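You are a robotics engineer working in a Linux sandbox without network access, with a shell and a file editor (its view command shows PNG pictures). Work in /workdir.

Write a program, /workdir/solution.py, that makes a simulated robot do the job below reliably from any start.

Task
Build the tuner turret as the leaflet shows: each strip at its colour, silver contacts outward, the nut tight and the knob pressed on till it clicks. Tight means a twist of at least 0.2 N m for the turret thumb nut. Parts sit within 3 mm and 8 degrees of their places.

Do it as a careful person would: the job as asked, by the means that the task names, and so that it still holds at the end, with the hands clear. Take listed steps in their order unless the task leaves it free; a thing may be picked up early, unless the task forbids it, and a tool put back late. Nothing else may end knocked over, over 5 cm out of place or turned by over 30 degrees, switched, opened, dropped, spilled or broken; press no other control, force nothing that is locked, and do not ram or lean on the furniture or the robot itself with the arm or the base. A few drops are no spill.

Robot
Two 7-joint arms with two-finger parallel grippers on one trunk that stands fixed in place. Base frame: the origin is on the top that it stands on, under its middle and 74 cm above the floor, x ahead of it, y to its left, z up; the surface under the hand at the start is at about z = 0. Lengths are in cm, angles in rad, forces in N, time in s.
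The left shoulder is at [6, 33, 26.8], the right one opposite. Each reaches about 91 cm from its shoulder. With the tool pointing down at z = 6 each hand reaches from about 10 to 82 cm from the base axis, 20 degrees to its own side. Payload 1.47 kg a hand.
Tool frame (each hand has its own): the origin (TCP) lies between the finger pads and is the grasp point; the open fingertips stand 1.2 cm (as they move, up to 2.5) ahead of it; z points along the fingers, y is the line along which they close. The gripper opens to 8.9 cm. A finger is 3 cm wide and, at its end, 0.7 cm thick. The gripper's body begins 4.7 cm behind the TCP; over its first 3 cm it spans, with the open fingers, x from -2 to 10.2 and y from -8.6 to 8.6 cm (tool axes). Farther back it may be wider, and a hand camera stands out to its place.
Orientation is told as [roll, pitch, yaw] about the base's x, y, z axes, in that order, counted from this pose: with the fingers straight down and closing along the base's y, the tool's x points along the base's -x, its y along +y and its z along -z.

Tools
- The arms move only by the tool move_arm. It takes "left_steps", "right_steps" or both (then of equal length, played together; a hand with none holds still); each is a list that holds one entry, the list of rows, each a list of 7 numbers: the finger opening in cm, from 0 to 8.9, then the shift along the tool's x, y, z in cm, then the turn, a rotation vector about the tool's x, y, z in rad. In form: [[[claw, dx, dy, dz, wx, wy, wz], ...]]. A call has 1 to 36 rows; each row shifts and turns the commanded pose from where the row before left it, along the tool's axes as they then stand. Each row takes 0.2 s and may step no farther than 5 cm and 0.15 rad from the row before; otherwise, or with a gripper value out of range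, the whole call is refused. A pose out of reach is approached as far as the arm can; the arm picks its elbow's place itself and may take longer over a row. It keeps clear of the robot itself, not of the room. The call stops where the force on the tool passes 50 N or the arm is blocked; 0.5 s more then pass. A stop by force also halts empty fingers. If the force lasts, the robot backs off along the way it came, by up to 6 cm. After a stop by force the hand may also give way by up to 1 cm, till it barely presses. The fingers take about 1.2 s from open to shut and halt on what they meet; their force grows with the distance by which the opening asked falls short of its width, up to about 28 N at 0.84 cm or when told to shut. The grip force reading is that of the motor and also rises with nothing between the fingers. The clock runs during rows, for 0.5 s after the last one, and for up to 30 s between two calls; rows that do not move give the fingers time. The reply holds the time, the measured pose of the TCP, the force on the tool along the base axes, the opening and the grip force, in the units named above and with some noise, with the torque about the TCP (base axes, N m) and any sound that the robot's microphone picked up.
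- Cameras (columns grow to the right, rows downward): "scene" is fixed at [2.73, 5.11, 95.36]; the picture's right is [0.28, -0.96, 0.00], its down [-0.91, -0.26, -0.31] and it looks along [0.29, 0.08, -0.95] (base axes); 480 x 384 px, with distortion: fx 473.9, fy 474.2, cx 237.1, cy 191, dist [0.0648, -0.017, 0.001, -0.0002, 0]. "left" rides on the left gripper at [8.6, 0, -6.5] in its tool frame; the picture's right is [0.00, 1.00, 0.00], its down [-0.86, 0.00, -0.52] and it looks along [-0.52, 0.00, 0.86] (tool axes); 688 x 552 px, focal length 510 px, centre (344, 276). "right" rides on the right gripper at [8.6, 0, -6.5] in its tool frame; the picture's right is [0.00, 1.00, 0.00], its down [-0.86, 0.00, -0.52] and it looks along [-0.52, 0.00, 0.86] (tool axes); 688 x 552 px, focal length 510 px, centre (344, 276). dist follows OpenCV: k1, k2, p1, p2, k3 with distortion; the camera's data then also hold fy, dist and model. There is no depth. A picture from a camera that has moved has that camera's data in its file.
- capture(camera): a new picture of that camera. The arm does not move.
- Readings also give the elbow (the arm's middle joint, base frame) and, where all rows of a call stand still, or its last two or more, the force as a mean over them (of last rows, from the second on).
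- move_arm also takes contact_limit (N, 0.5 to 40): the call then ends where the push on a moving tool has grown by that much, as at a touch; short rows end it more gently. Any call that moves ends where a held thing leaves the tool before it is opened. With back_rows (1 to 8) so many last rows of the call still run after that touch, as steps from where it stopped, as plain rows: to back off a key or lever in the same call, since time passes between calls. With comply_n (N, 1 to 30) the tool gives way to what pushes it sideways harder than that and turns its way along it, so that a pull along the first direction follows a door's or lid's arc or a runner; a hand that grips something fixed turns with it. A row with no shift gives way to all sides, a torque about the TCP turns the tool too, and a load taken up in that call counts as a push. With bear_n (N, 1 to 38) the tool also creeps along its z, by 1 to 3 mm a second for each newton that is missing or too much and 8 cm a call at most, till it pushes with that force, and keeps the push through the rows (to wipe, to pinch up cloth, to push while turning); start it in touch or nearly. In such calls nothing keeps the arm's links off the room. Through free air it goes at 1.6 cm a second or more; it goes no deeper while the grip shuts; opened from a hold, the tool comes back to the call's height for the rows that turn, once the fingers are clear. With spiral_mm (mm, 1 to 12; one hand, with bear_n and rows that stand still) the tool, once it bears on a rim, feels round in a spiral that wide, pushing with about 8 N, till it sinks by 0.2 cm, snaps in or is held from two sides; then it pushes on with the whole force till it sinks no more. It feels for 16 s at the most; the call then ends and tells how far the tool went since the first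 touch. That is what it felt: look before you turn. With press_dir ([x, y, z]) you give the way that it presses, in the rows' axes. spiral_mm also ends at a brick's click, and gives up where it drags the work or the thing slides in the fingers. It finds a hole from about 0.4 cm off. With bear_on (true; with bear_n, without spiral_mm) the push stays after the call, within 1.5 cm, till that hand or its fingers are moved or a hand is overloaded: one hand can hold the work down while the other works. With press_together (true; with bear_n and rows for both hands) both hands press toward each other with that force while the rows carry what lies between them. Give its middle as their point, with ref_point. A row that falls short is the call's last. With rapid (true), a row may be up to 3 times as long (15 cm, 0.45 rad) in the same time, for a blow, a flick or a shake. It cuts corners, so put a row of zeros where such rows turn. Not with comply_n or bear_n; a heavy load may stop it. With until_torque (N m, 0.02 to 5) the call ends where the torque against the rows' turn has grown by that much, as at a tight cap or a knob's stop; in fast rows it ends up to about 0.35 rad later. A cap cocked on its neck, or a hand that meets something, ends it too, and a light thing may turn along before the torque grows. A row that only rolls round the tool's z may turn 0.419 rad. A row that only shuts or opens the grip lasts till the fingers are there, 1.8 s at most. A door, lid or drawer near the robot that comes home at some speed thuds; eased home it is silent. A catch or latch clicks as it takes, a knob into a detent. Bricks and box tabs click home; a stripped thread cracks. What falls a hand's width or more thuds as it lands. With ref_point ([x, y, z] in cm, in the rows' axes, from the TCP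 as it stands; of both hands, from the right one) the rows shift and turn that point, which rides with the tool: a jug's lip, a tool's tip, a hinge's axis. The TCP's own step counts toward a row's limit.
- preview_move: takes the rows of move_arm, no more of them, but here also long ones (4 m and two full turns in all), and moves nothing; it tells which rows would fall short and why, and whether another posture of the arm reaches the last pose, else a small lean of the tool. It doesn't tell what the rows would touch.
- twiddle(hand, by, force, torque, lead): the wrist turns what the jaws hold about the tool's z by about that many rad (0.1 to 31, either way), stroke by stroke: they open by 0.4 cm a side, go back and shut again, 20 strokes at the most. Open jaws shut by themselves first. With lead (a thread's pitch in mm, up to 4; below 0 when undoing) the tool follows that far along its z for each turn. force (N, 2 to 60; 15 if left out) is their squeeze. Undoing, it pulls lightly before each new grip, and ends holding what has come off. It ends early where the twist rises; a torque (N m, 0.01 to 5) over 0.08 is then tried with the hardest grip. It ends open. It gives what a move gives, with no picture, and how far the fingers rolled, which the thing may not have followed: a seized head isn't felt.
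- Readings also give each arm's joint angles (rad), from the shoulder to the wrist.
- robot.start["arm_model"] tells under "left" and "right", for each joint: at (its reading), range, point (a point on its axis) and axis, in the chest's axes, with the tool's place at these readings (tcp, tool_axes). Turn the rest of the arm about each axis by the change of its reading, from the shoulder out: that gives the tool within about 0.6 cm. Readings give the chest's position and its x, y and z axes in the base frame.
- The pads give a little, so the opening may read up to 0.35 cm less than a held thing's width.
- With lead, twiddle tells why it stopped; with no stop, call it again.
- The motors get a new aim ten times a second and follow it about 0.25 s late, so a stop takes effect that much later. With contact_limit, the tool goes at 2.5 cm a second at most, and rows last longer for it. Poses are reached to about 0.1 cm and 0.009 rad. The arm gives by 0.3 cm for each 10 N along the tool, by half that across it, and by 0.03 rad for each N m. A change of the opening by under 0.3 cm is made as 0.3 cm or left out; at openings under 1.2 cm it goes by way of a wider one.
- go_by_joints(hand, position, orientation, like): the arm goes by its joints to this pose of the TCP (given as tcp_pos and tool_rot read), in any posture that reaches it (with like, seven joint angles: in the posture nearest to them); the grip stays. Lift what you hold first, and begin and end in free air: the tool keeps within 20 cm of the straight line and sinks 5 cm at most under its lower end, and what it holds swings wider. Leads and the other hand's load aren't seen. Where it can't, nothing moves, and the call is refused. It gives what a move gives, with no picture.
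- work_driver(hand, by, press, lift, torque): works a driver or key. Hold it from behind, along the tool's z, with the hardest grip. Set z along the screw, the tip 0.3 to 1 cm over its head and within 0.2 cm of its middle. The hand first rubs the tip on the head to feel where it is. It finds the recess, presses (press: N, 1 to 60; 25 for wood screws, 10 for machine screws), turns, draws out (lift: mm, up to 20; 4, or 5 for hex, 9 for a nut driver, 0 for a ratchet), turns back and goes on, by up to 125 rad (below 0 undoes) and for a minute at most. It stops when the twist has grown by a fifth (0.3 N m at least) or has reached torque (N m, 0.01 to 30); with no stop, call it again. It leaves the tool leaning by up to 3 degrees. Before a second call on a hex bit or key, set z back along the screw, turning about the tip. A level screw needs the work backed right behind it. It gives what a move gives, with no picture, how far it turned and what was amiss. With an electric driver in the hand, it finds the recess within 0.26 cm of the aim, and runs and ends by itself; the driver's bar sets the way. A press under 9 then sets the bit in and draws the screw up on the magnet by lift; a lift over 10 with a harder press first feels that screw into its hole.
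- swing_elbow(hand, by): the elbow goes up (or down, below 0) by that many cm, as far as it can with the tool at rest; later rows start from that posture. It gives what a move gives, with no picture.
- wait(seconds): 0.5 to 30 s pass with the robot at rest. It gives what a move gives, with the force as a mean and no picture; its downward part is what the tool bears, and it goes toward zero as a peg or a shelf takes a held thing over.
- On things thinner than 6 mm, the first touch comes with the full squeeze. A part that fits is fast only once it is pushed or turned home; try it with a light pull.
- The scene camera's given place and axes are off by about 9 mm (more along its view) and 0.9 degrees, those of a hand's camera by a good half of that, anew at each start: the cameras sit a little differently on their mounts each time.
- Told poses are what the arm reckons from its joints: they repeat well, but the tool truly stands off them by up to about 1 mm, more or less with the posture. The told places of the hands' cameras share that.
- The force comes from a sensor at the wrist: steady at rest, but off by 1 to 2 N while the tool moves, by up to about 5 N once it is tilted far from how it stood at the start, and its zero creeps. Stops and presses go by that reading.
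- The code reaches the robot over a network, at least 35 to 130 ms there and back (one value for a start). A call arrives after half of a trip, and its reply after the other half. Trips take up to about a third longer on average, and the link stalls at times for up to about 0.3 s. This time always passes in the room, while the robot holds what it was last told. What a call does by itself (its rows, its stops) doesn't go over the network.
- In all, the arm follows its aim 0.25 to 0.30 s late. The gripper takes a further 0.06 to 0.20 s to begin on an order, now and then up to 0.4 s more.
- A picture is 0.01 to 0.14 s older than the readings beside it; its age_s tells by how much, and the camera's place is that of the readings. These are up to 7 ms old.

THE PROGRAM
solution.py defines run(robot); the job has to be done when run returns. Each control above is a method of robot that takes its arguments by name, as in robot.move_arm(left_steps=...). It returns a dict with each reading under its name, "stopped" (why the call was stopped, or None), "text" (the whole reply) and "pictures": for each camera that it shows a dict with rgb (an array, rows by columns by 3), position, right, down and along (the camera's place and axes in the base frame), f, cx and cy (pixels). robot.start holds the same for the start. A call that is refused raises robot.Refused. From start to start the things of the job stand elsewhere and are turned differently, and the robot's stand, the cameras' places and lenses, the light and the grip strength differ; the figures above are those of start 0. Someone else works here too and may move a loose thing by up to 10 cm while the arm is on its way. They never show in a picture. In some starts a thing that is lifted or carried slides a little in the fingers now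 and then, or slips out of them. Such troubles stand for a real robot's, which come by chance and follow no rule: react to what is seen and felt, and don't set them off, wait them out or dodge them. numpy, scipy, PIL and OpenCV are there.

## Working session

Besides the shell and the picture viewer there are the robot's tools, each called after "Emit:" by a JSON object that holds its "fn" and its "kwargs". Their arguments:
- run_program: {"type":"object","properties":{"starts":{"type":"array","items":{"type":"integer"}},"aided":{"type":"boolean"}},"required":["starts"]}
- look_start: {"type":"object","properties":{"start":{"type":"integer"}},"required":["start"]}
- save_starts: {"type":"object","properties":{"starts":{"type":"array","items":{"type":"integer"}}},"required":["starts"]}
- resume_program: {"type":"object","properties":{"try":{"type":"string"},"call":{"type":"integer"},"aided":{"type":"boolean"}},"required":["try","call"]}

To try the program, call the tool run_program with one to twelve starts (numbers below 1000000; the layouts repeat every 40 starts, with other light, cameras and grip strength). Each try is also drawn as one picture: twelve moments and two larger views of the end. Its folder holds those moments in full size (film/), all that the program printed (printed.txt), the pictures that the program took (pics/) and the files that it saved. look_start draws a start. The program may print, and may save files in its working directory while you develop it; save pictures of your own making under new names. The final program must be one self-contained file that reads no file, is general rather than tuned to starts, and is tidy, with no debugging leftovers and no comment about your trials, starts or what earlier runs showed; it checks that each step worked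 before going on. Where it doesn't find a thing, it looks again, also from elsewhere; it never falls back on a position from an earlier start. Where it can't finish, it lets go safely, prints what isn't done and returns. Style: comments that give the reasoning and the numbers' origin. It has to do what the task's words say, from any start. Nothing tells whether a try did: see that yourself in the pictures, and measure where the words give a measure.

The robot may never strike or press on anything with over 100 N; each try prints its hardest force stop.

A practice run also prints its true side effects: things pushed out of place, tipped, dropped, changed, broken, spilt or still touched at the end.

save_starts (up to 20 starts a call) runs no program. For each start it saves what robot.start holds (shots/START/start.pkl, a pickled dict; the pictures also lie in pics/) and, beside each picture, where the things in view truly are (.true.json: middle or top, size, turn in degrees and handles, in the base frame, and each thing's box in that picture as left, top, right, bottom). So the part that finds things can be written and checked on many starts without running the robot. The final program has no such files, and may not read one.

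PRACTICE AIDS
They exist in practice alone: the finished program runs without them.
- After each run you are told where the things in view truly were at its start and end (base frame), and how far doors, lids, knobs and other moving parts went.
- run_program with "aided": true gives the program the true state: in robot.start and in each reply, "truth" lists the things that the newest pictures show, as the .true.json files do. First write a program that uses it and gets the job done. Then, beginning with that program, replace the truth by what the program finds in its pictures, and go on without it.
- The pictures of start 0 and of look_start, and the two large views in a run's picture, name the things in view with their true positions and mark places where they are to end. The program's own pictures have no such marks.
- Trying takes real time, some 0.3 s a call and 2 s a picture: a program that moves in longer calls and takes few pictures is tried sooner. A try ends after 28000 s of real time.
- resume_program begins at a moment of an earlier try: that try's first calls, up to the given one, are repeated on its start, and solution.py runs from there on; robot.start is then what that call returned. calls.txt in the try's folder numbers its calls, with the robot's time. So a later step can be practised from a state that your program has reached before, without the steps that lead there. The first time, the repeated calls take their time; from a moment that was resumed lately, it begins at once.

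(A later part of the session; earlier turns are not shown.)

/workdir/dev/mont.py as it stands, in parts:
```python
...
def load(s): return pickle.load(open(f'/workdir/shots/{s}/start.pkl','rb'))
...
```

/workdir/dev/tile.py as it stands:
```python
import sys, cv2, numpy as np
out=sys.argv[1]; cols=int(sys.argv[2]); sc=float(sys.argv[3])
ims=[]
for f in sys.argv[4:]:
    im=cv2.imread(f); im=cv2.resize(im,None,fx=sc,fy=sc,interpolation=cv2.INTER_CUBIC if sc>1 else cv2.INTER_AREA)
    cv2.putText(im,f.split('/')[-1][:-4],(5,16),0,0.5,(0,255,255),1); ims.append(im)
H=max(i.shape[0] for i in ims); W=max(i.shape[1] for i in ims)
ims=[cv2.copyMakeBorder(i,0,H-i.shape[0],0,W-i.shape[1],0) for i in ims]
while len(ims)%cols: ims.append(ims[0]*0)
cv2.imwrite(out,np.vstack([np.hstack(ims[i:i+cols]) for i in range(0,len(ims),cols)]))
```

View /workdir/viz/a.png

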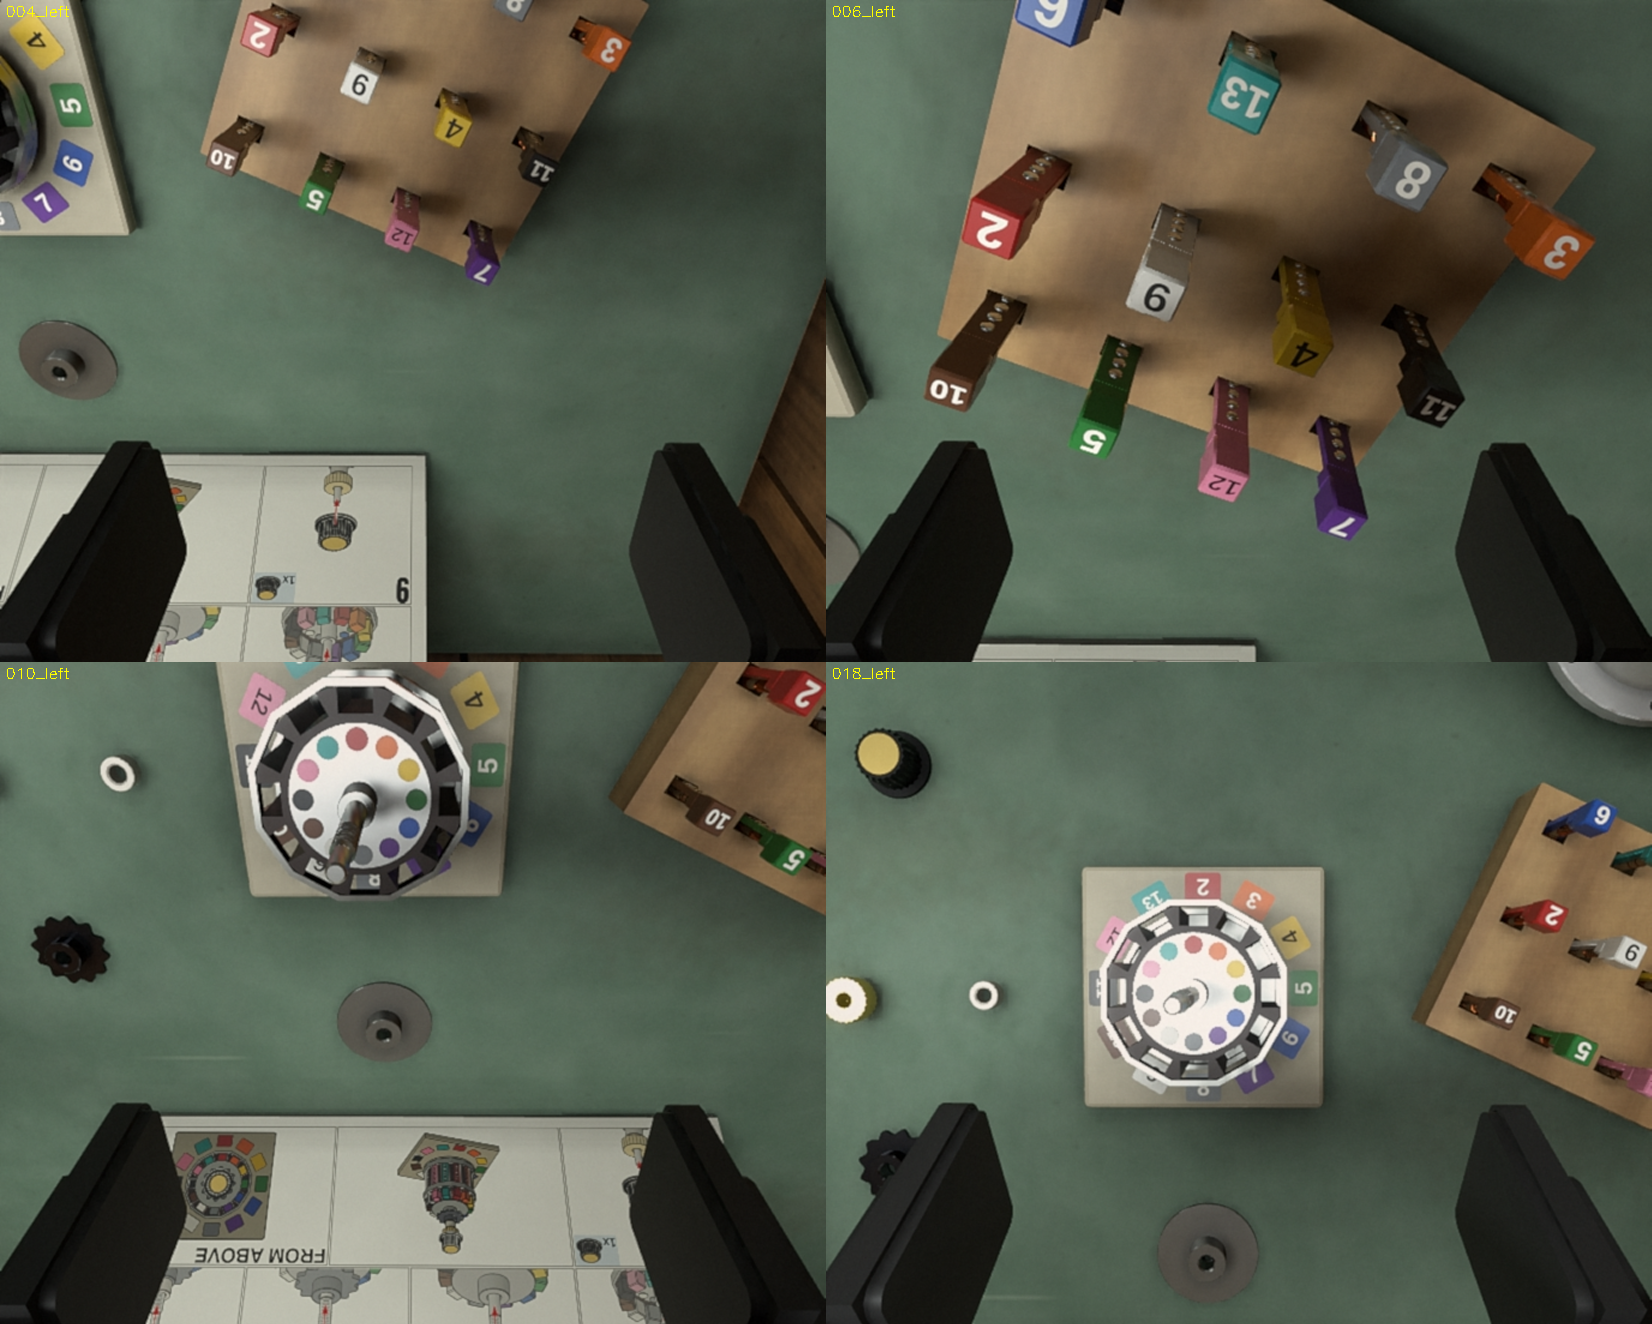

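View /workdir/viz/b.png

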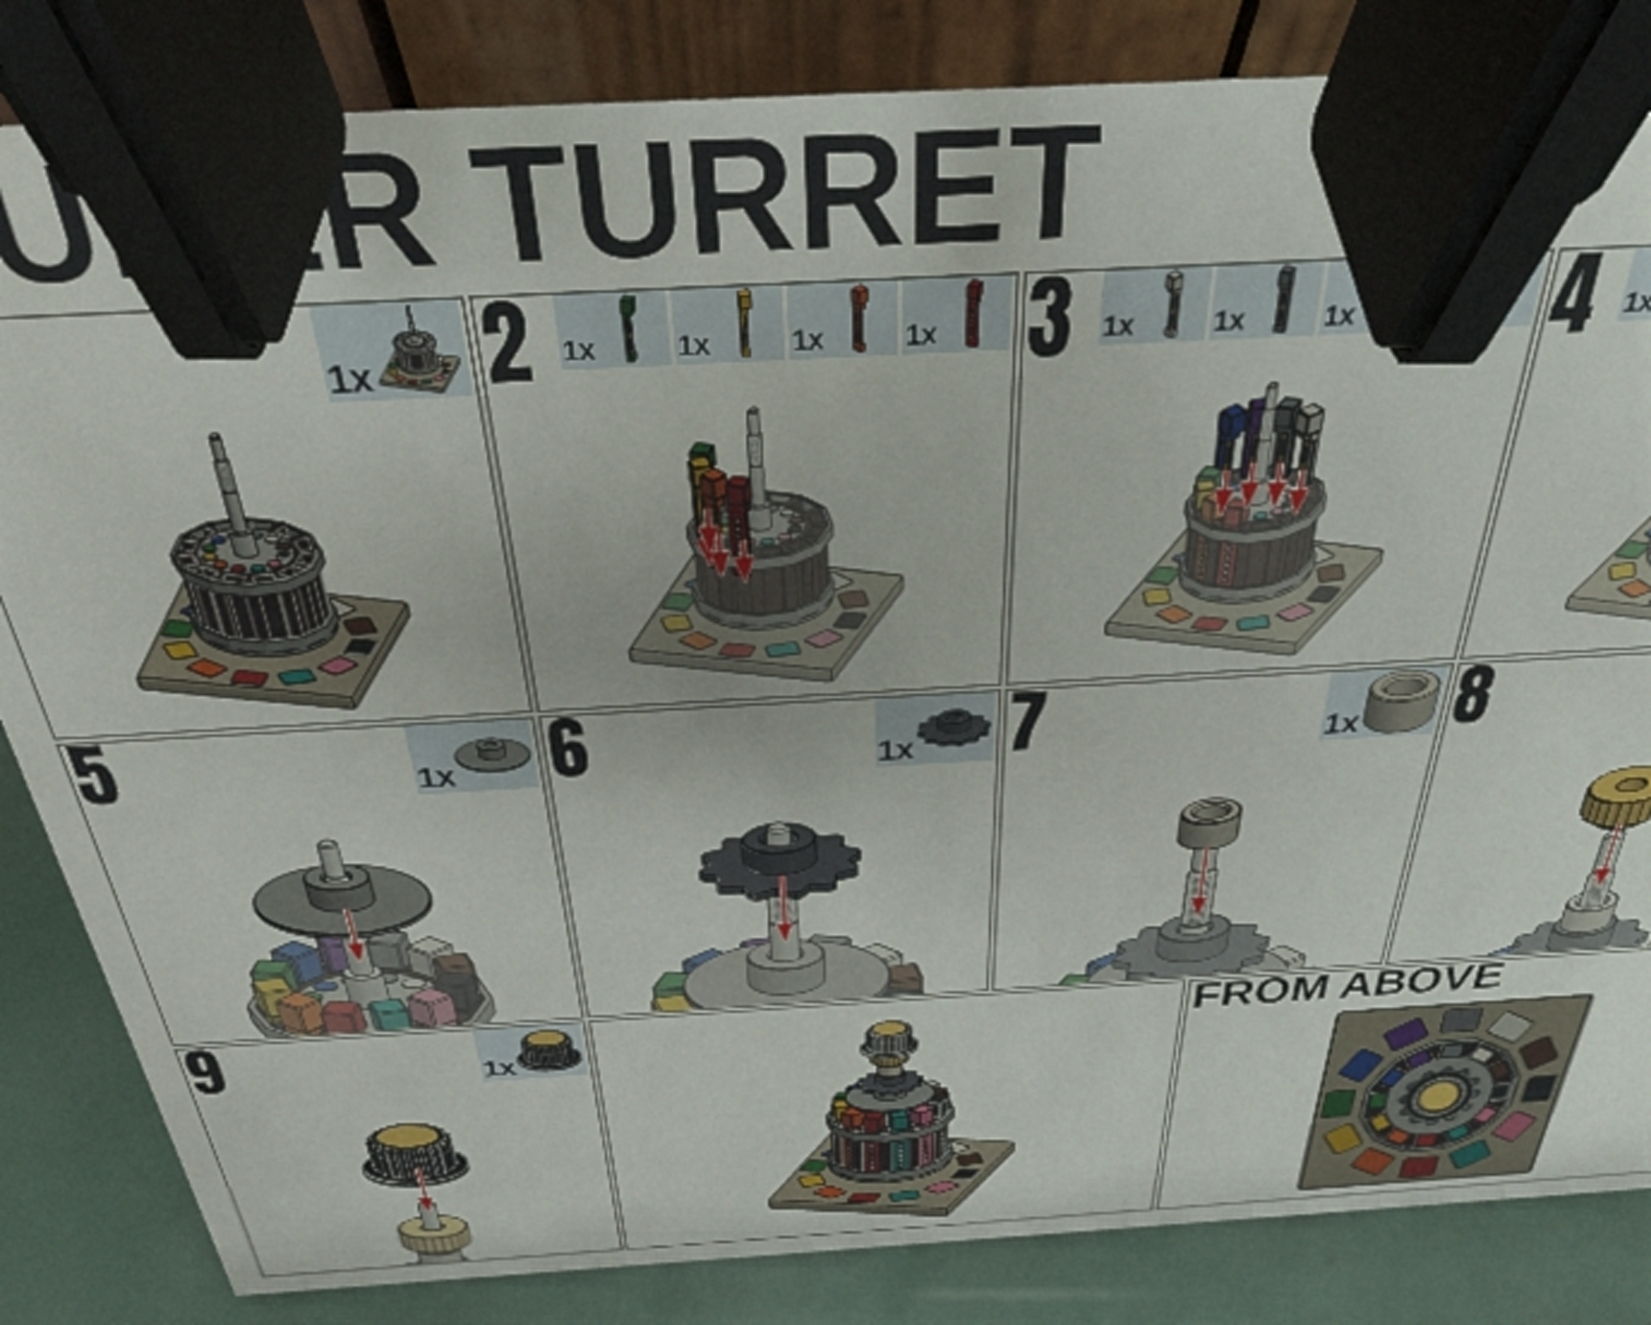

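```bash
cd /workdir; cat > dev/lib.py <<'E'
import os, sys, pickle, json, time
import numpy as np, cv2
from scipy.spatial.transform import Rotation as Rot
np.set_printoptions(precision=3,suppress=True,linewidth=200)
D=np.diag([-1.,1,-1])
def Rof(rpy): return Rot.from_euler('xyz',rpy).as_matrix()@D
def rpy(R): return Rot.from_matrix(R@D).as_euler('xyz')
def rv(w): return cv2.Rodrigues(np.asarray(w,float))[0]
def logR(R): return Rot.from_matrix(R).as_rotvec()
def down(yaw,pitch=0,roll=0): return Rof([roll,pitch,yaw])
CAM_P=np.array([8.6,0,-6.5]); _a=np.arcsin(0.5168)
CAM_R=np.array([[0,1,0],[-np.cos(_a),0,-np.sin(_a)],[-np.sin(_a),0,np.cos(_a)]]).T
class Kin:
    def __init__(s,start,h):
        m=start['arm_model'][h]; c=np.array(start['chest position'])
        s.q0=np.array(m['at']); s.rng=np.array(m['range']); s.pt=np.array(m['point'])+c
        s.ax=np.array(m['axis']); s.ax/=np.linalg.norm(s.ax,axis=1)[:,None]
        s.tcp=np.array(m['tcp'])+c; s.R0=Rot.from_matrix(np.array(m['tool_axes']).T).as_matrix()
    def fk(s,q):
        R=np.eye(3); t=np.zeros(3); P=[];A=[]
        for i in range(7):
            P.append(R@s.pt[i]+t); A.append(R@s.ax[i])
            Ri=rv(s.ax[i]*(q[i]-s.q0[i])); t=t+R@(s.pt[i]-Ri@s.pt[i]); R=R@Ri
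        return R@s.tcp+t,R@s.R0,np.array(P),np.array(A)
    def ik(s,p,R,q,fix=2,it=60):
        q=np.array(q,float); fr=[i for i in range(7) if i!=fix]
        for _ in range(it):
            pp,RR,P,A=s.fk(q)
            e=np.r_[p-pp,20*logR(R@RR.T)]
            if np.linalg.norm(e)<0.01: return q
            J=np.vstack([np.cross(A,pp-P).T,20*A.T])[:,fr]
            d=J.T@np.linalg.solve(J@J.T+0.5*np.eye(6),e)
            q[fr]+=d*min(1,0.4/np.abs(d).max())
            q[[0,4,6]]=(q[[0,4,6]]+np.pi)%(2*np.pi)-np.pi
            q[[1,3,5]]=np.clip(q[[1,3,5]],s.rng[[1,3,5],0],s.rng[[1,3,5],1])
        return None
class Bot:
    def __init__(s,r):
        s.r=r; s.last=r.start; s.n=0; s.claw={h:r.start[h+'_opening'] for h in('left','right')}
        st=r.start if 'arm_model' in r.start else pickle.load(open('/workdir/shots/0/start.pkl','rb'))
        s.kin={h:Kin(st,h) for h in('left','right')}
    def pose(s,h): return np.array(s.last[h+'_tcp_pos']),Rof(s.last[h+'_tool_rot'])
    def q(s,h): return np.array(s.last[h+'_joint angles'])
    def rep(s,h,tag=''):
        L=s.last
        extra=[l for l in L['text'].split('\n') if not any(l.startswith(x) for x in('time_s','left_','right_','chest','left joints','right joints'))]
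        print(f"{tag} t={L['time_s']} {h} p={L[h+'_tcp_pos']} r={L[h+'_tool_rot']} F={L[h+'_ft_force']} T={L[h+'_torque']} o={L[h+'_opening']} g={L[h+'_grasp_force']} q={L[h+'_joint angles']} el={L[h+'_elbow']}",L['stopped'] or '',extra or '')
    def rows(s,h,p,R,claw,step=4.5,turn=0.14):
        p0,R0=s.pose(h)
        if R is None: R=R0
        p=np.array(p,float)
        w=logR(R0.T@R)
        n=int(max(1,np.ceil(np.linalg.norm(p-p0)/step),np.ceil(np.linalg.norm(w)/turn)))
        rows=[];Rc=R0
        for i in range(n):
            rows.append([claw,*(Rc.T@(p-p0)/n),*(w/n)]); Rc=Rc@rv(w/n)
        return [list(map(float,x)) for x in rows]
    def move(s,h,p,R=None,claw=None,step=4.5,turn=0.14,still=0,**k):
        if claw is not None: s.claw[h]=claw
        rows=s.rows(h,p,R,s.claw[h],step,turn)+[[s.claw[h],0,0,0,0,0,0]]*still
        s.last=s.r.move_arm(**{h+'_steps':[rows]},**k); s.rep(h,'move')
        return s.last
    def raw(s,h,rows,**k):
        s.claw[h]=rows[-1][0]
        s.last=s.r.move_arm(**{h+'_steps':[rows]},**k); s.rep(h,'raw'); return s.last
    def grip(s,h,claw): return s.raw(h,[[claw,0,0,0,0,0,0]])
    def go(s,h,p,R,j3=0.0):
        p=np.array(p,float); k=s.kin[h]; sg=1 if h=='right' else -1
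        az=np.arctan2(p[1]-k.pt[0][1],p[0]-k.pt[0][0])
        q=k.ik(p,R,[sg*az,0,j3,2.0,0,1.4,0])
        try:
            s.last=s.r.go_by_joints(hand=h,position=list(map(float,p)),orientation=list(map(float,rpy(R))),**({'like':list(map(float,np.clip(q,k.rng[:,0],k.rng[:,1])))} if q is not None else {}))
            s.rep(h,f'go like={q}'); return True
        except s.r.Refused as e:
            print('REFUSED',p,q,e); return False
    def cap(s,h,name=None):
        o=s.r.capture(camera=h); pic=dict(o['pictures'][h]); 
        if h!='scene': pic['tcp'],pic['R']=s.pose(h); pic['open']=s.last[h+'_opening']
        pic['cam']=h; pic['truth']=o.get('truth')
        s.n+=1; pickle.dump(pic,open(f'v{s.n:03d}_{name or h}.pkl','wb')); cv2.imwrite(f'v{s.n:03d}_{name or h}.png',pic['rgb'][:,:,::-1]); return pic
def lookpose(target,dist,yaw,tilt):
    """tool pose with camera at dist from target; tilt = angle of view from the vertical; yaw = horizontal view direction"""
    R=down(yaw,_a-tilt); along=R@CAM_R[:,2]
    return np.array(target)-dist*along-R@CAM_P,R
E
cat > solution.py <<'E'
import sys; sys.path.insert(0,'/workdir/dev')
from lib import *
def run(robot):
    b=Bot(robot)
    print(robot.preview_move(left_steps=[[[8.9,0,-10,5,0,0,0],[8.9,40,0,20,0,0,0]]]))
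    b.go('right',[25,-25,30],down(0))
    b.go('left',[28,28,30],down(0))
    C=[27,8,8]
    for yaw in [0,-0.8,-1.57,-2.4,3.14,2.4,1.57,0.8]:
        if b.go('left',*lookpose(C,23,yaw,0.35)): b.cap('left')
    b.go('left',[28,32,30],down(0))
    b.go('right',*lookpose([27,8,9],25,1.57,1.3)); b.cap('right')
    b.go('right',*lookpose([27,8,13],16,1.57,1.3)); b.cap('right')
    b.go('right',[25,-15,30],down(1.57))
    b.go('right',*lookpose([42.8,8.1,1],18,1.57,0.7)); b.cap('right')
    b.go('right',*lookpose([37.6,-10.2,1],18,1.57,0.7)); b.cap('right')
    b.go('right',*lookpose([27.5,-8,1],18,1.57,0.7)); b.cap('right')
    b.go('right',*lookpose([16,-9,1],18,1.57,0.7)); b.cap('right')
    b.go('right',[30,-15,30],down(0))
    b.go('right',*lookpose([51,-12,6],22,0,0.8)); b.cap('right')
    b.go('right',*lookpose([52,2,6],22,0,0.8)); b.cap('right')
E
```

```text
(no output)
```

Emit:
{"fn": "run_program", "kwargs": {"starts": [0]}}

```text
start 0: the program ran to its end; ended at 56 s after 38 calls; force stops 0; side effects: none; picture: runs/005_start0/film.png
truly, at the start (base frame, cm): red channel strip middle [23.5, 24.4, 3.9], turned -115.0 degrees; orange channel strip middle [24.0, 37.4, 3.9], turned -115.0 degrees; yellow channel strip middle [26.8, 31.7, 3.9], turned -115.0 degrees; green channel strip middle [29.7, 26.0, 3.9], turned -115.0 degrees; blue channel strip middle [18.9, 26.5, 3.9], turned -115.0 degrees; purple channel strip middle [33.1, 33.2, 3.9], turned -115.0 degrees; grey channel strip middle [22.3, 33.8, 3.9], turned -115.0 degrees; white channel strip middle [25.1, 28.1, 3.9], turned -115.0 degrees; brown channel strip middle [28.0, 22.3, 3.9], turned -115.0 degrees; black channel strip middle [28.5, 35.3, 3.9], turned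 -115.0 degrees; pink channel strip middle [31.4, 29.6, 3.9], turned -115.0 degrees; teal channel strip middle [20.6, 30.2, 3.9], turned -115.0 degrees; retaining plate middle [42.8, 8.1, 0.7], turned 145.0 degrees; detent star middle [37.6, -10.2, 0.6], turned 19.0 degrees; nylon collar middle [27.4, -4.5, 0.5], turned -37.0 degrees; turret thumb nut middle [27.7, -12.3, 0.7], turned 65.0 degrees
truly, at the end (base frame, cm): red channel strip middle [23.5, 24.4, 3.9], turned -115.0 degrees; orange channel strip middle [24.0, 37.4, 3.9], turned -115.0 degrees; yellow channel strip middle [26.8, 31.7, 3.9], turned -115.0 degrees; green channel strip middle [29.7, 26.0, 3.9], turned -115.0 degrees; blue channel strip middle [18.9, 26.5, 3.9], turned -115.0 degrees; purple channel strip middle [33.1, 33.2, 3.9], turned -115.0 degrees; grey channel strip middle [22.3, 33.8, 3.9], turned -115.0 degrees; white channel strip middle [25.1, 28.1, 3.9], turned -115.0 degrees; brown channel strip middle [28.0, 22.3, 3.9], turned -115.0 degrees; black channel strip middle [28.5, 35.3, 3.9], turned -115.0 degrees; pink channel strip middle [31.4, 29.6, 3.9], turned -115.0 degrees; teal channel strip middle [20.6, 30.2, 3.9], turned -115.0 degrees; retaining plate middle [42.8, 8.1, 0.7], turned 145.0 degrees; detent star middle [37.6, -10.2, 0.6], turned 19.0 degrees; nylon collar middle [27.4, -4.5, 0.5], turned -37.0 degrees; turret thumb nut middle [27.7, -12.3, 0.7], turned 65.0 degrees
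.926  1.18   0.591  1.342] t=36.3 right p=[26.95, -5.42, 16.84] r=[-0.003, -0.756, 1.571] F=[-0.5, 0.3, -0.3] T=[0.0, -0.05, -0.05] o=8.88 g=0.2 q=[0.695, -0.599, 0.03, 2.929, 1.194, 0.6, 1.335] el=[-3.41, -40.72, 54.0]  
go like=[ 0.983 -0.355  0.     2.716  1.301  0.406  1.413] t=37.4 right p=[27.01, 3.34, 18.43] r=[0.0, -0.754, 1.571] F=[-0.7, 0.3, 0.0] T=[-0.03, -0.08, -0.07] o=8.88 g=0.0 q=[0.949, -0.354, 0.031, 2.714, 1.304, 0.417, 1.412] el=[2.81, -37.2, 56.1]  
go like=[ 0.759 -0.76   0.     2.467 -0.     1.434  2.33 ] t=39.7 right p=[24.98, -15.02, 30.02] r=[-0.002, -0.007, 1.571] F=[-0.6, -0.1, -0.1] T=[0.01, -0.08, 0.0] o=8.88 g=0.1 q=[0.698, -0.768, 0.038, 2.471, 0.031, 1.433, 2.293] el=[-6.8, -43.49, 51.5]  
go like=[0.784 0.323 0.    2.062 0.183 0.653 2.216] t=41.7 right p=[42.79, 6.02, 9.7] r=[0.004, -0.152, 1.571] F=[-0.2, 0.0, -0.1] T=[0.0, -0.03, -0.01] o=8.88 g=0.1 q=[0.784, 0.325, 0.0, 2.058, 0.18, 0.663, 2.218] el=[16.09, -22.89, 52.91]  
go like=[ 0.535 -0.12   0.     2.622  0.25   0.573  1.9  ] t=43.2 right p=[37.58, -12.38, 9.62] r=[0.0, -0.157, 1.569] F=[0.2, 0.4, 0.1] T=[-0.06, 0.03, 0.01] o=8.88 g=0.1 q=[0.616, -0.122, -0.086, 2.625, 0.232, 0.571, 1.913] el=[7.6, -32.4, 56.51]  
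go like=[ 0.774 -0.365  0.     2.859  0.216  0.547  2.166] t=44.4 right p=[27.45, -10.08, 9.73] r=[-0.002, -0.154, 1.569] F=[-0.2, 0.3, 0.2] T=[-0.04, -0.05, -0.01] o=8.88 g=0.0 q=[0.782, -0.37, -0.007, 2.861, 0.204, 0.548, 2.18] el=[2.0, -37.0, 56.02]  
go like=[ 1.099 -0.777  0.     3.119  0.116  0.663  2.584] t=45.9 right p=[15.96, -11.11, 9.72] r=[0.0, -0.155, 1.569] F=[0.0, 0.1, -0.1] T=[-0.02, 0.0, 0.0] o=8.88 g=0.0 q=[1.07, -0.782, 0.045, 3.119, 0.162, 0.672, 2.555] el=[-2.32, -47.71, 51.29]  
go like=[ 0.644 -0.618  0.     2.384 -0.     1.375 -2.498] t=52.3 right p=[29.99, -14.97, 29.99] r=[-0.002, -0.003, -0.004] F=[0.0, -0.1, -0.1] T=[0.01, 0.01, -0.01] o=8.88 g=0.1 q=[0.663, -0.62, -0.012, 2.384, -0.01, 1.375, -2.482] el=[-4.0, -40.91, 53.7]  
go like=[ 0.534 -0.145  0.     2.442 -0.22   0.634 -2.444] t=53.9 right p=[45.15, -11.99, 17.16] r=[-0.003, -0.255, 0.0] F=[-0.4, 0.0, 0.0] T=[0.0, -0.07, -0.01] o=8.88 g=0.1 q=[0.574, -0.145, -0.04, 2.442, -0.232, 0.639, -2.435] el=[6.89, -32.6, 56.59]  
go like=[ 0.771  0.151  0.     2.083 -0.266  0.738 -2.188] t=56.2 right p=[46.21, 1.93, 17.31] r=[0.0, -0.26, 0.0] F=[-0.2, 0.3, -0.3] T=[-0.04, -0.05, -0.02] o=8.88 g=0.1 q=[0.771, 0.147, -0.002, 2.087, -0.271, 0.738, -2.185] el=[12.79, -26.42, 55.0]
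```

```bash
cd /workdir; P=runs/005_start0; grep -o "^{'stopped.*" $P/printed.txt | cut -c1-900; grep -c REFUSED $P/printed.txt; grep -A0 "^go.*left" $P/printed.txt | sed 's/F=.*q=/q=/' | cut -c1-220; python3 dev/tile.py viz/a.png 3 0.95 $P/v00[1-8]*.png $P/v009*.png;  python3 dev/tile.py viz/b.png 3 0.95 $P/v01[0-6]*.png
```

```text
{'stopped': None, 'text': "left hand would fall short: row 2 (row 2: the arm would meet the robot's body; short by 29.0 cm and 0.0 rad; another posture of the arm reaches the last pose)", 'left hand would fall short': "row 2 (row 2: the arm would meet the robot's body; short by 29.0 cm and 0.0 rad; another posture of the arm reaches the last pose)", 'pictures': {}}
0
go like=[ 0.222 -0.901  0.     2.535  0.     1.507 -2.919] t=9.3 left p=[27.96, 28.0, 30.01] r=[0.002, 0.0, 0.003] q=[0.269, -0.902, -0.026, 2.534, -0.023, 1.51, -2.885] el=[-12.98, 38.4, 49.1]  
go like=[ 0.795 -0.382  0.     2.437  0.146  1.226 -2.406] t=10.8 left p=[26.31, 7.97, 21.58] r=[0.0, 0.194, 0.0] q=[0.794, -0.382, 0.002, 2.436, 0.147, 1.227, -2.407] el=[1.78, 37.29, 55.99]  
go like=[ 0.864 -0.337  0.     2.388  0.013  1.283 -3.082] t=12.4 left p=[26.6, 8.51, 21.52] r=[-0.002, 0.194, -0.801] q=[0.908, -0.335, -0.04, 2.388, 0.002, 1.283, -3.072] el=[3.3, 36.77, 56.2]  
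go like=[ 0.936 -0.367  0.     2.42  -0.12   1.246  2.555] t=19.5 left p=[26.97, 8.69, 21.57] r=[-0.003, 0.193, -1.571] q=[0.916, -0.365, 0.017, 2.419, -0.112, 1.248, 2.546] el=[2.49, 37.29, 55.99]  
go like=[ 0.972 -0.463  0.     2.522 -0.213  1.119  1.811] t=21.2 left p=[27.49, 8.43, 21.56] r=[0.0, 0.19, -2.403] q=[0.951, -0.463, 0.019, 2.522, -0.201, 1.117, 1.799] el=[1.1, 39.8, 55.4]  
go like=[ 0.947 -0.563  0.     2.625 -0.189  0.974  1.044] t=22.9 left p=[27.72, 8.04, 21.54] r=[0.002, 0.19, 3.138] q=[0.915, -0.564, 0.028, 2.627, -0.166, 0.969, 1.023] el=[-1.0, 41.8, 54.4]  
go like=[ 0.884 -0.616  0.     2.681 -0.035  0.886  0.162] t=24.8 left p=[27.52, 7.59, 21.52] r=[-0.002, 0.19, 2.396] q=[0.866, -0.616, 0.017, 2.679, -0.023, 0.888, 0.148] el=[-2.29, 42.51, 53.82]  
go like=[ 0.808 -0.581  0.     2.644  0.165  0.945 -0.851] t=26.8 left p=[27.01, 7.34, 21.57] r=[0.001, 0.194, 1.566] q=[0.806, -0.579, -0.002, 2.642, 0.168, 0.948, -0.859] el=[-2.09, 41.4, 54.19]  
go like=[ 0.771 -0.483  0.     2.543  0.218  1.091 -1.673] t=28.6 left p=[26.55, 7.52, 21.59] r=[-0.002, 0.197, 0.799] q=[0.775, -0.483, -0.007, 2.543, 0.218, 1.091, -1.676] el=[-0.41, 39.29, 55.2]  
go like=[ 0.044 -0.922  0.     2.544  0.     1.519 -3.097] t=31.0 left p=[27.99, 32.01, 29.94] r=[-0.002, -0.002, 0.0] q=[0.11, -0.925, -0.042, 2.546, -0.033, 1.518, -3.054] el=[-14.12, 35.49, 48.59]  
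```

View /workdir/viz/a.png

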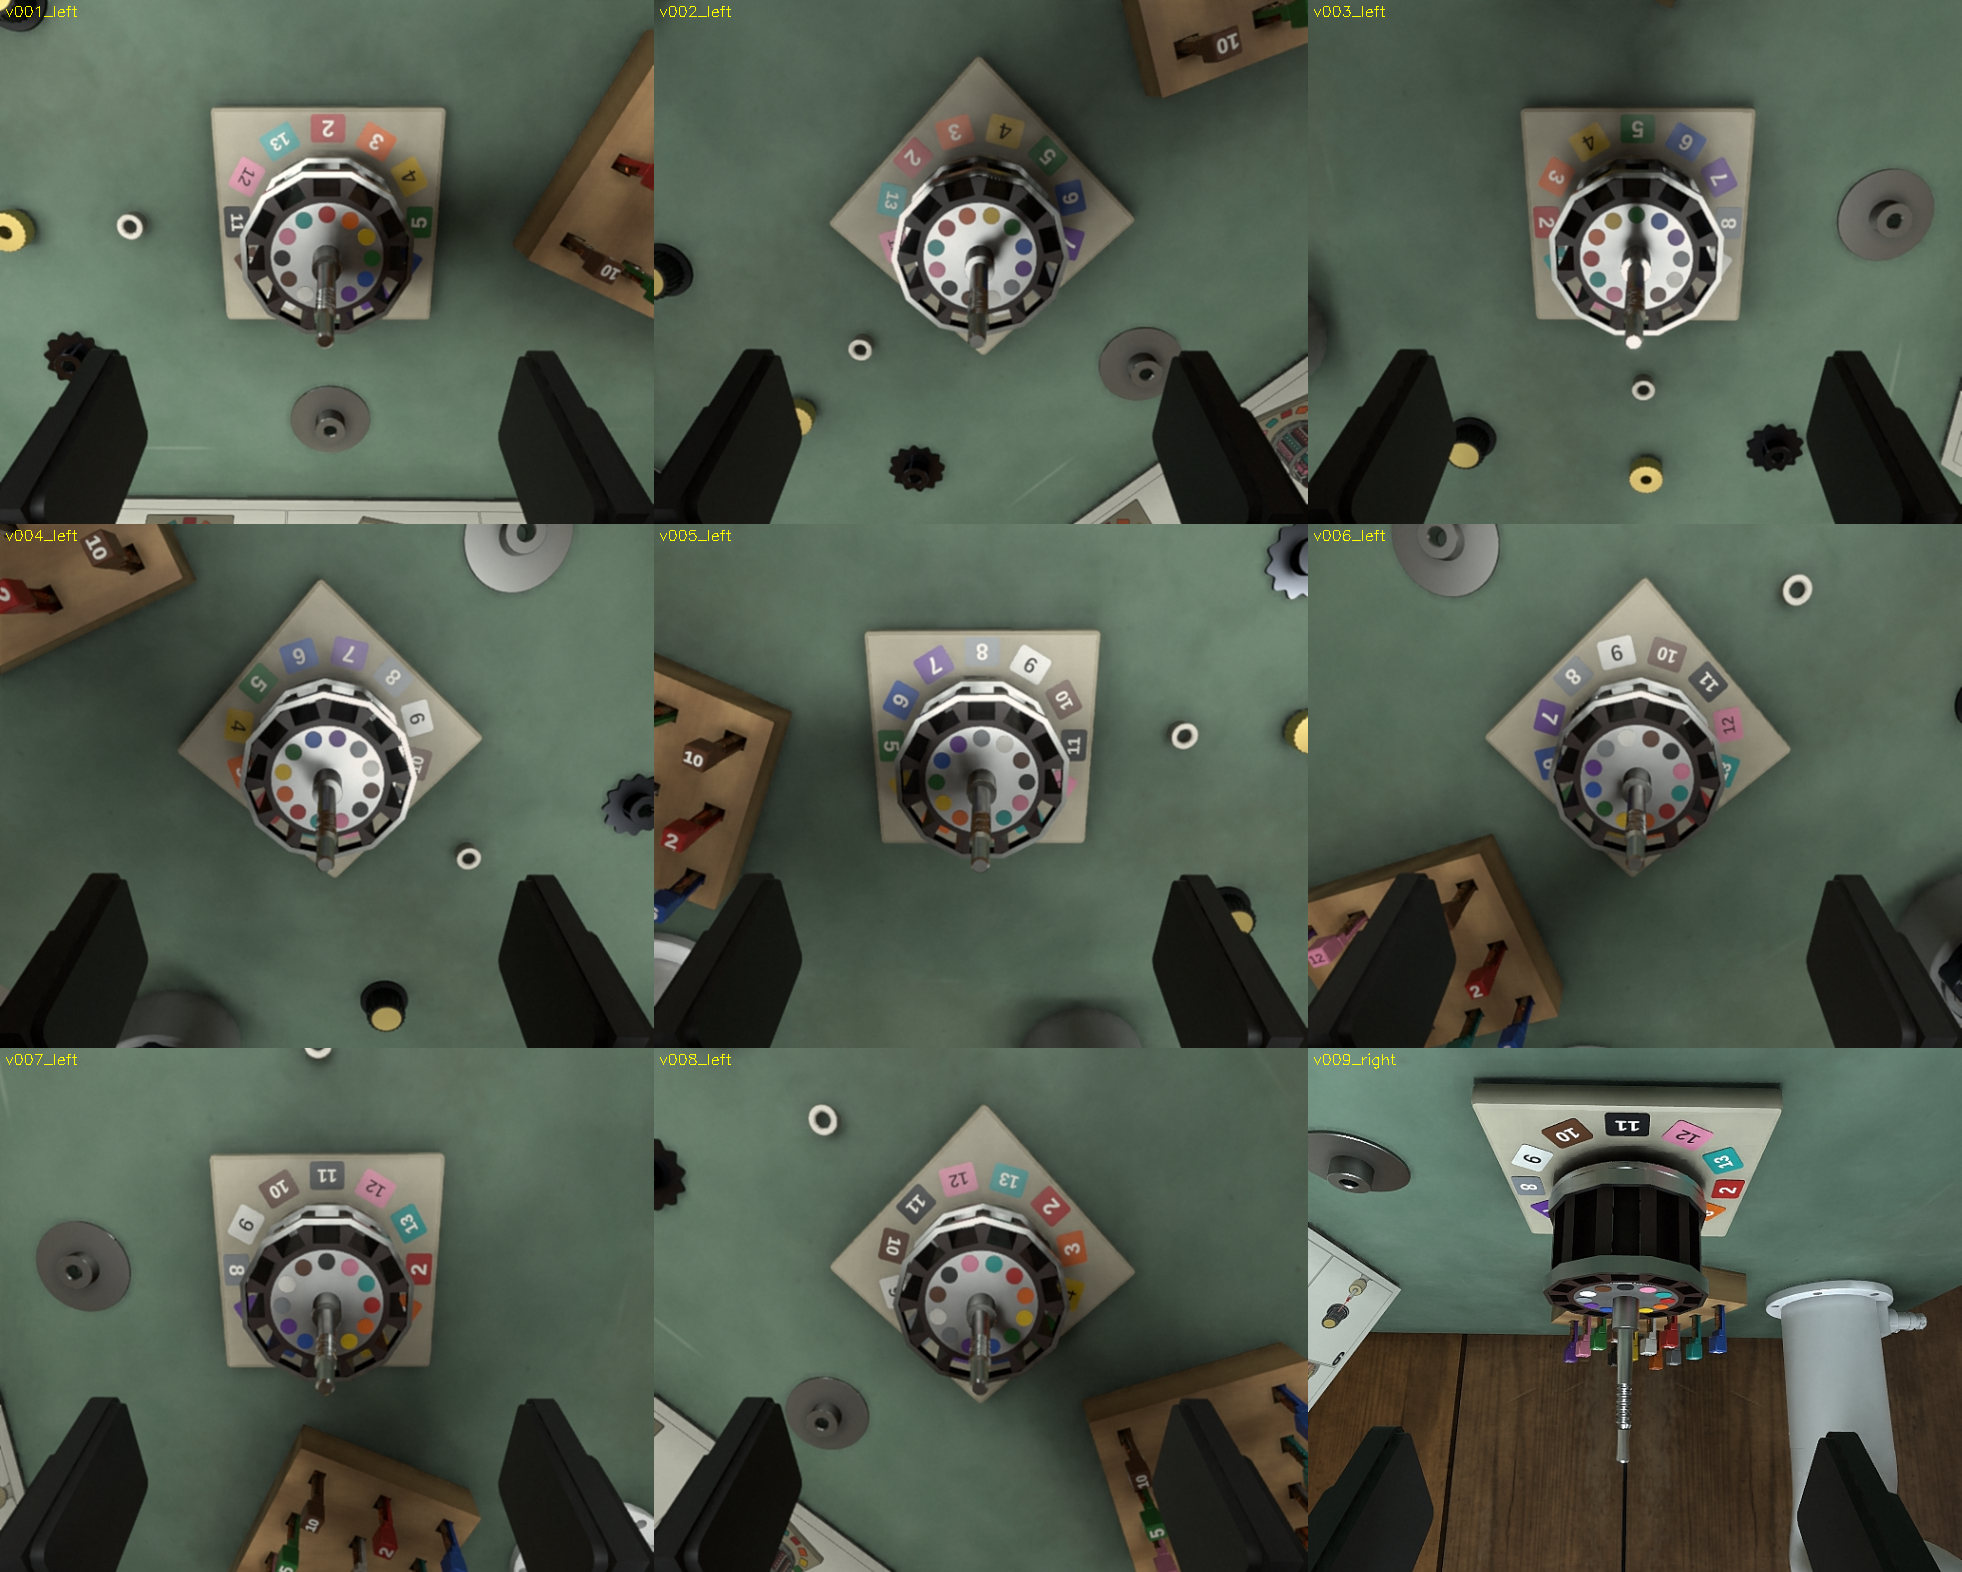

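View /workdir/viz/b.png

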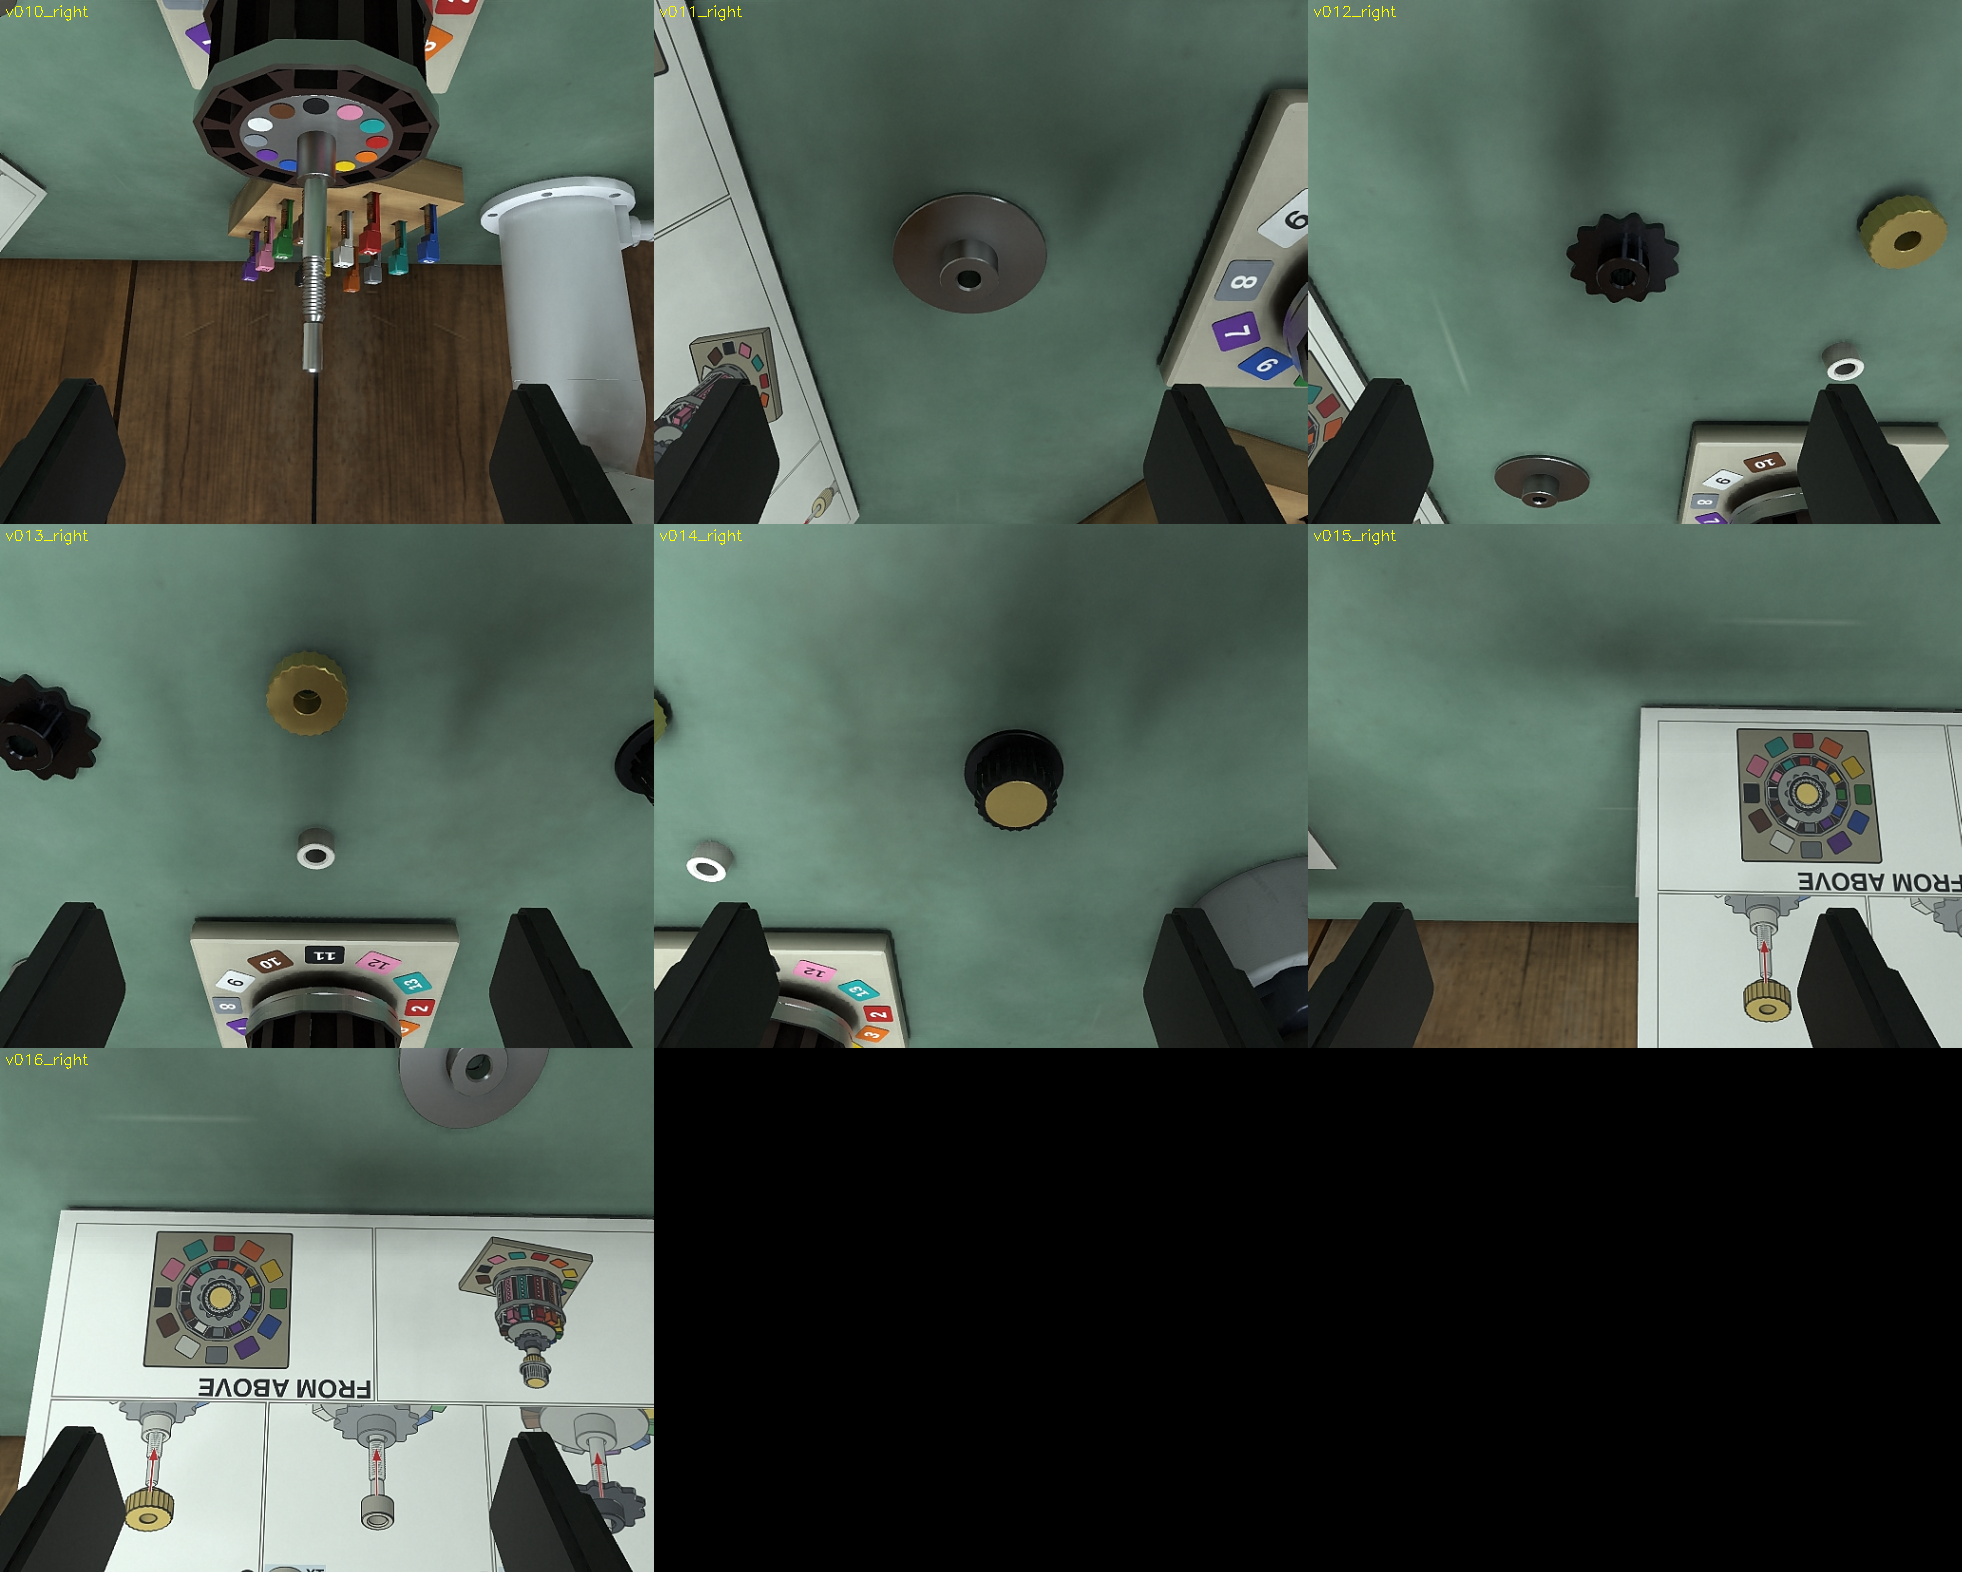

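```bash
cd /workdir; cat > dev/crop.py <<'E'
import sys, cv2, numpy as np
# out  cols size  file:cx:cy:half[:gamma] ...
out=sys.argv[1]; cols=int(sys.argv[2]); size=int(sys.argv[3]); ims=[]
for a in sys.argv[4:]:
    p=a.split(':'); im=cv2.imread(p[0]); cx,cy,h=map(int,p[1:4]); g=float(p[4]) if len(p)>4 else 1
    im=cv2.copyMakeBorder(im,h,h,h,h,0)[cy:cy+2*h,cx:cx+2*h]
    im=cv2.resize(im,(size,size),interpolation=cv2.INTER_CUBIC); im=(255*(im/255.)**g).astype(np.uint8)
    cv2.putText(im,p[0].split('/')[-1][:-4],(5,16),0,0.5,(0,255,255),1); ims.append(im)
while len(ims)%cols: ims.append(ims[0]*0)
cv2.imwrite(out,np.vstack([np.hstack(ims[i:i+cols]) for i in range(0,len(ims),cols)]))
E
P=runs/005_start0; python3 dev/crop.py viz/a.png 2 700 $P/v010_right.png:333:130:135:0.55 $P/v007_left.png:343:270:100:0.6 $P/v016_right.png:231:263:80 $P/v010_right.png:360:255:115:0.7
```

```text
(no output)
```

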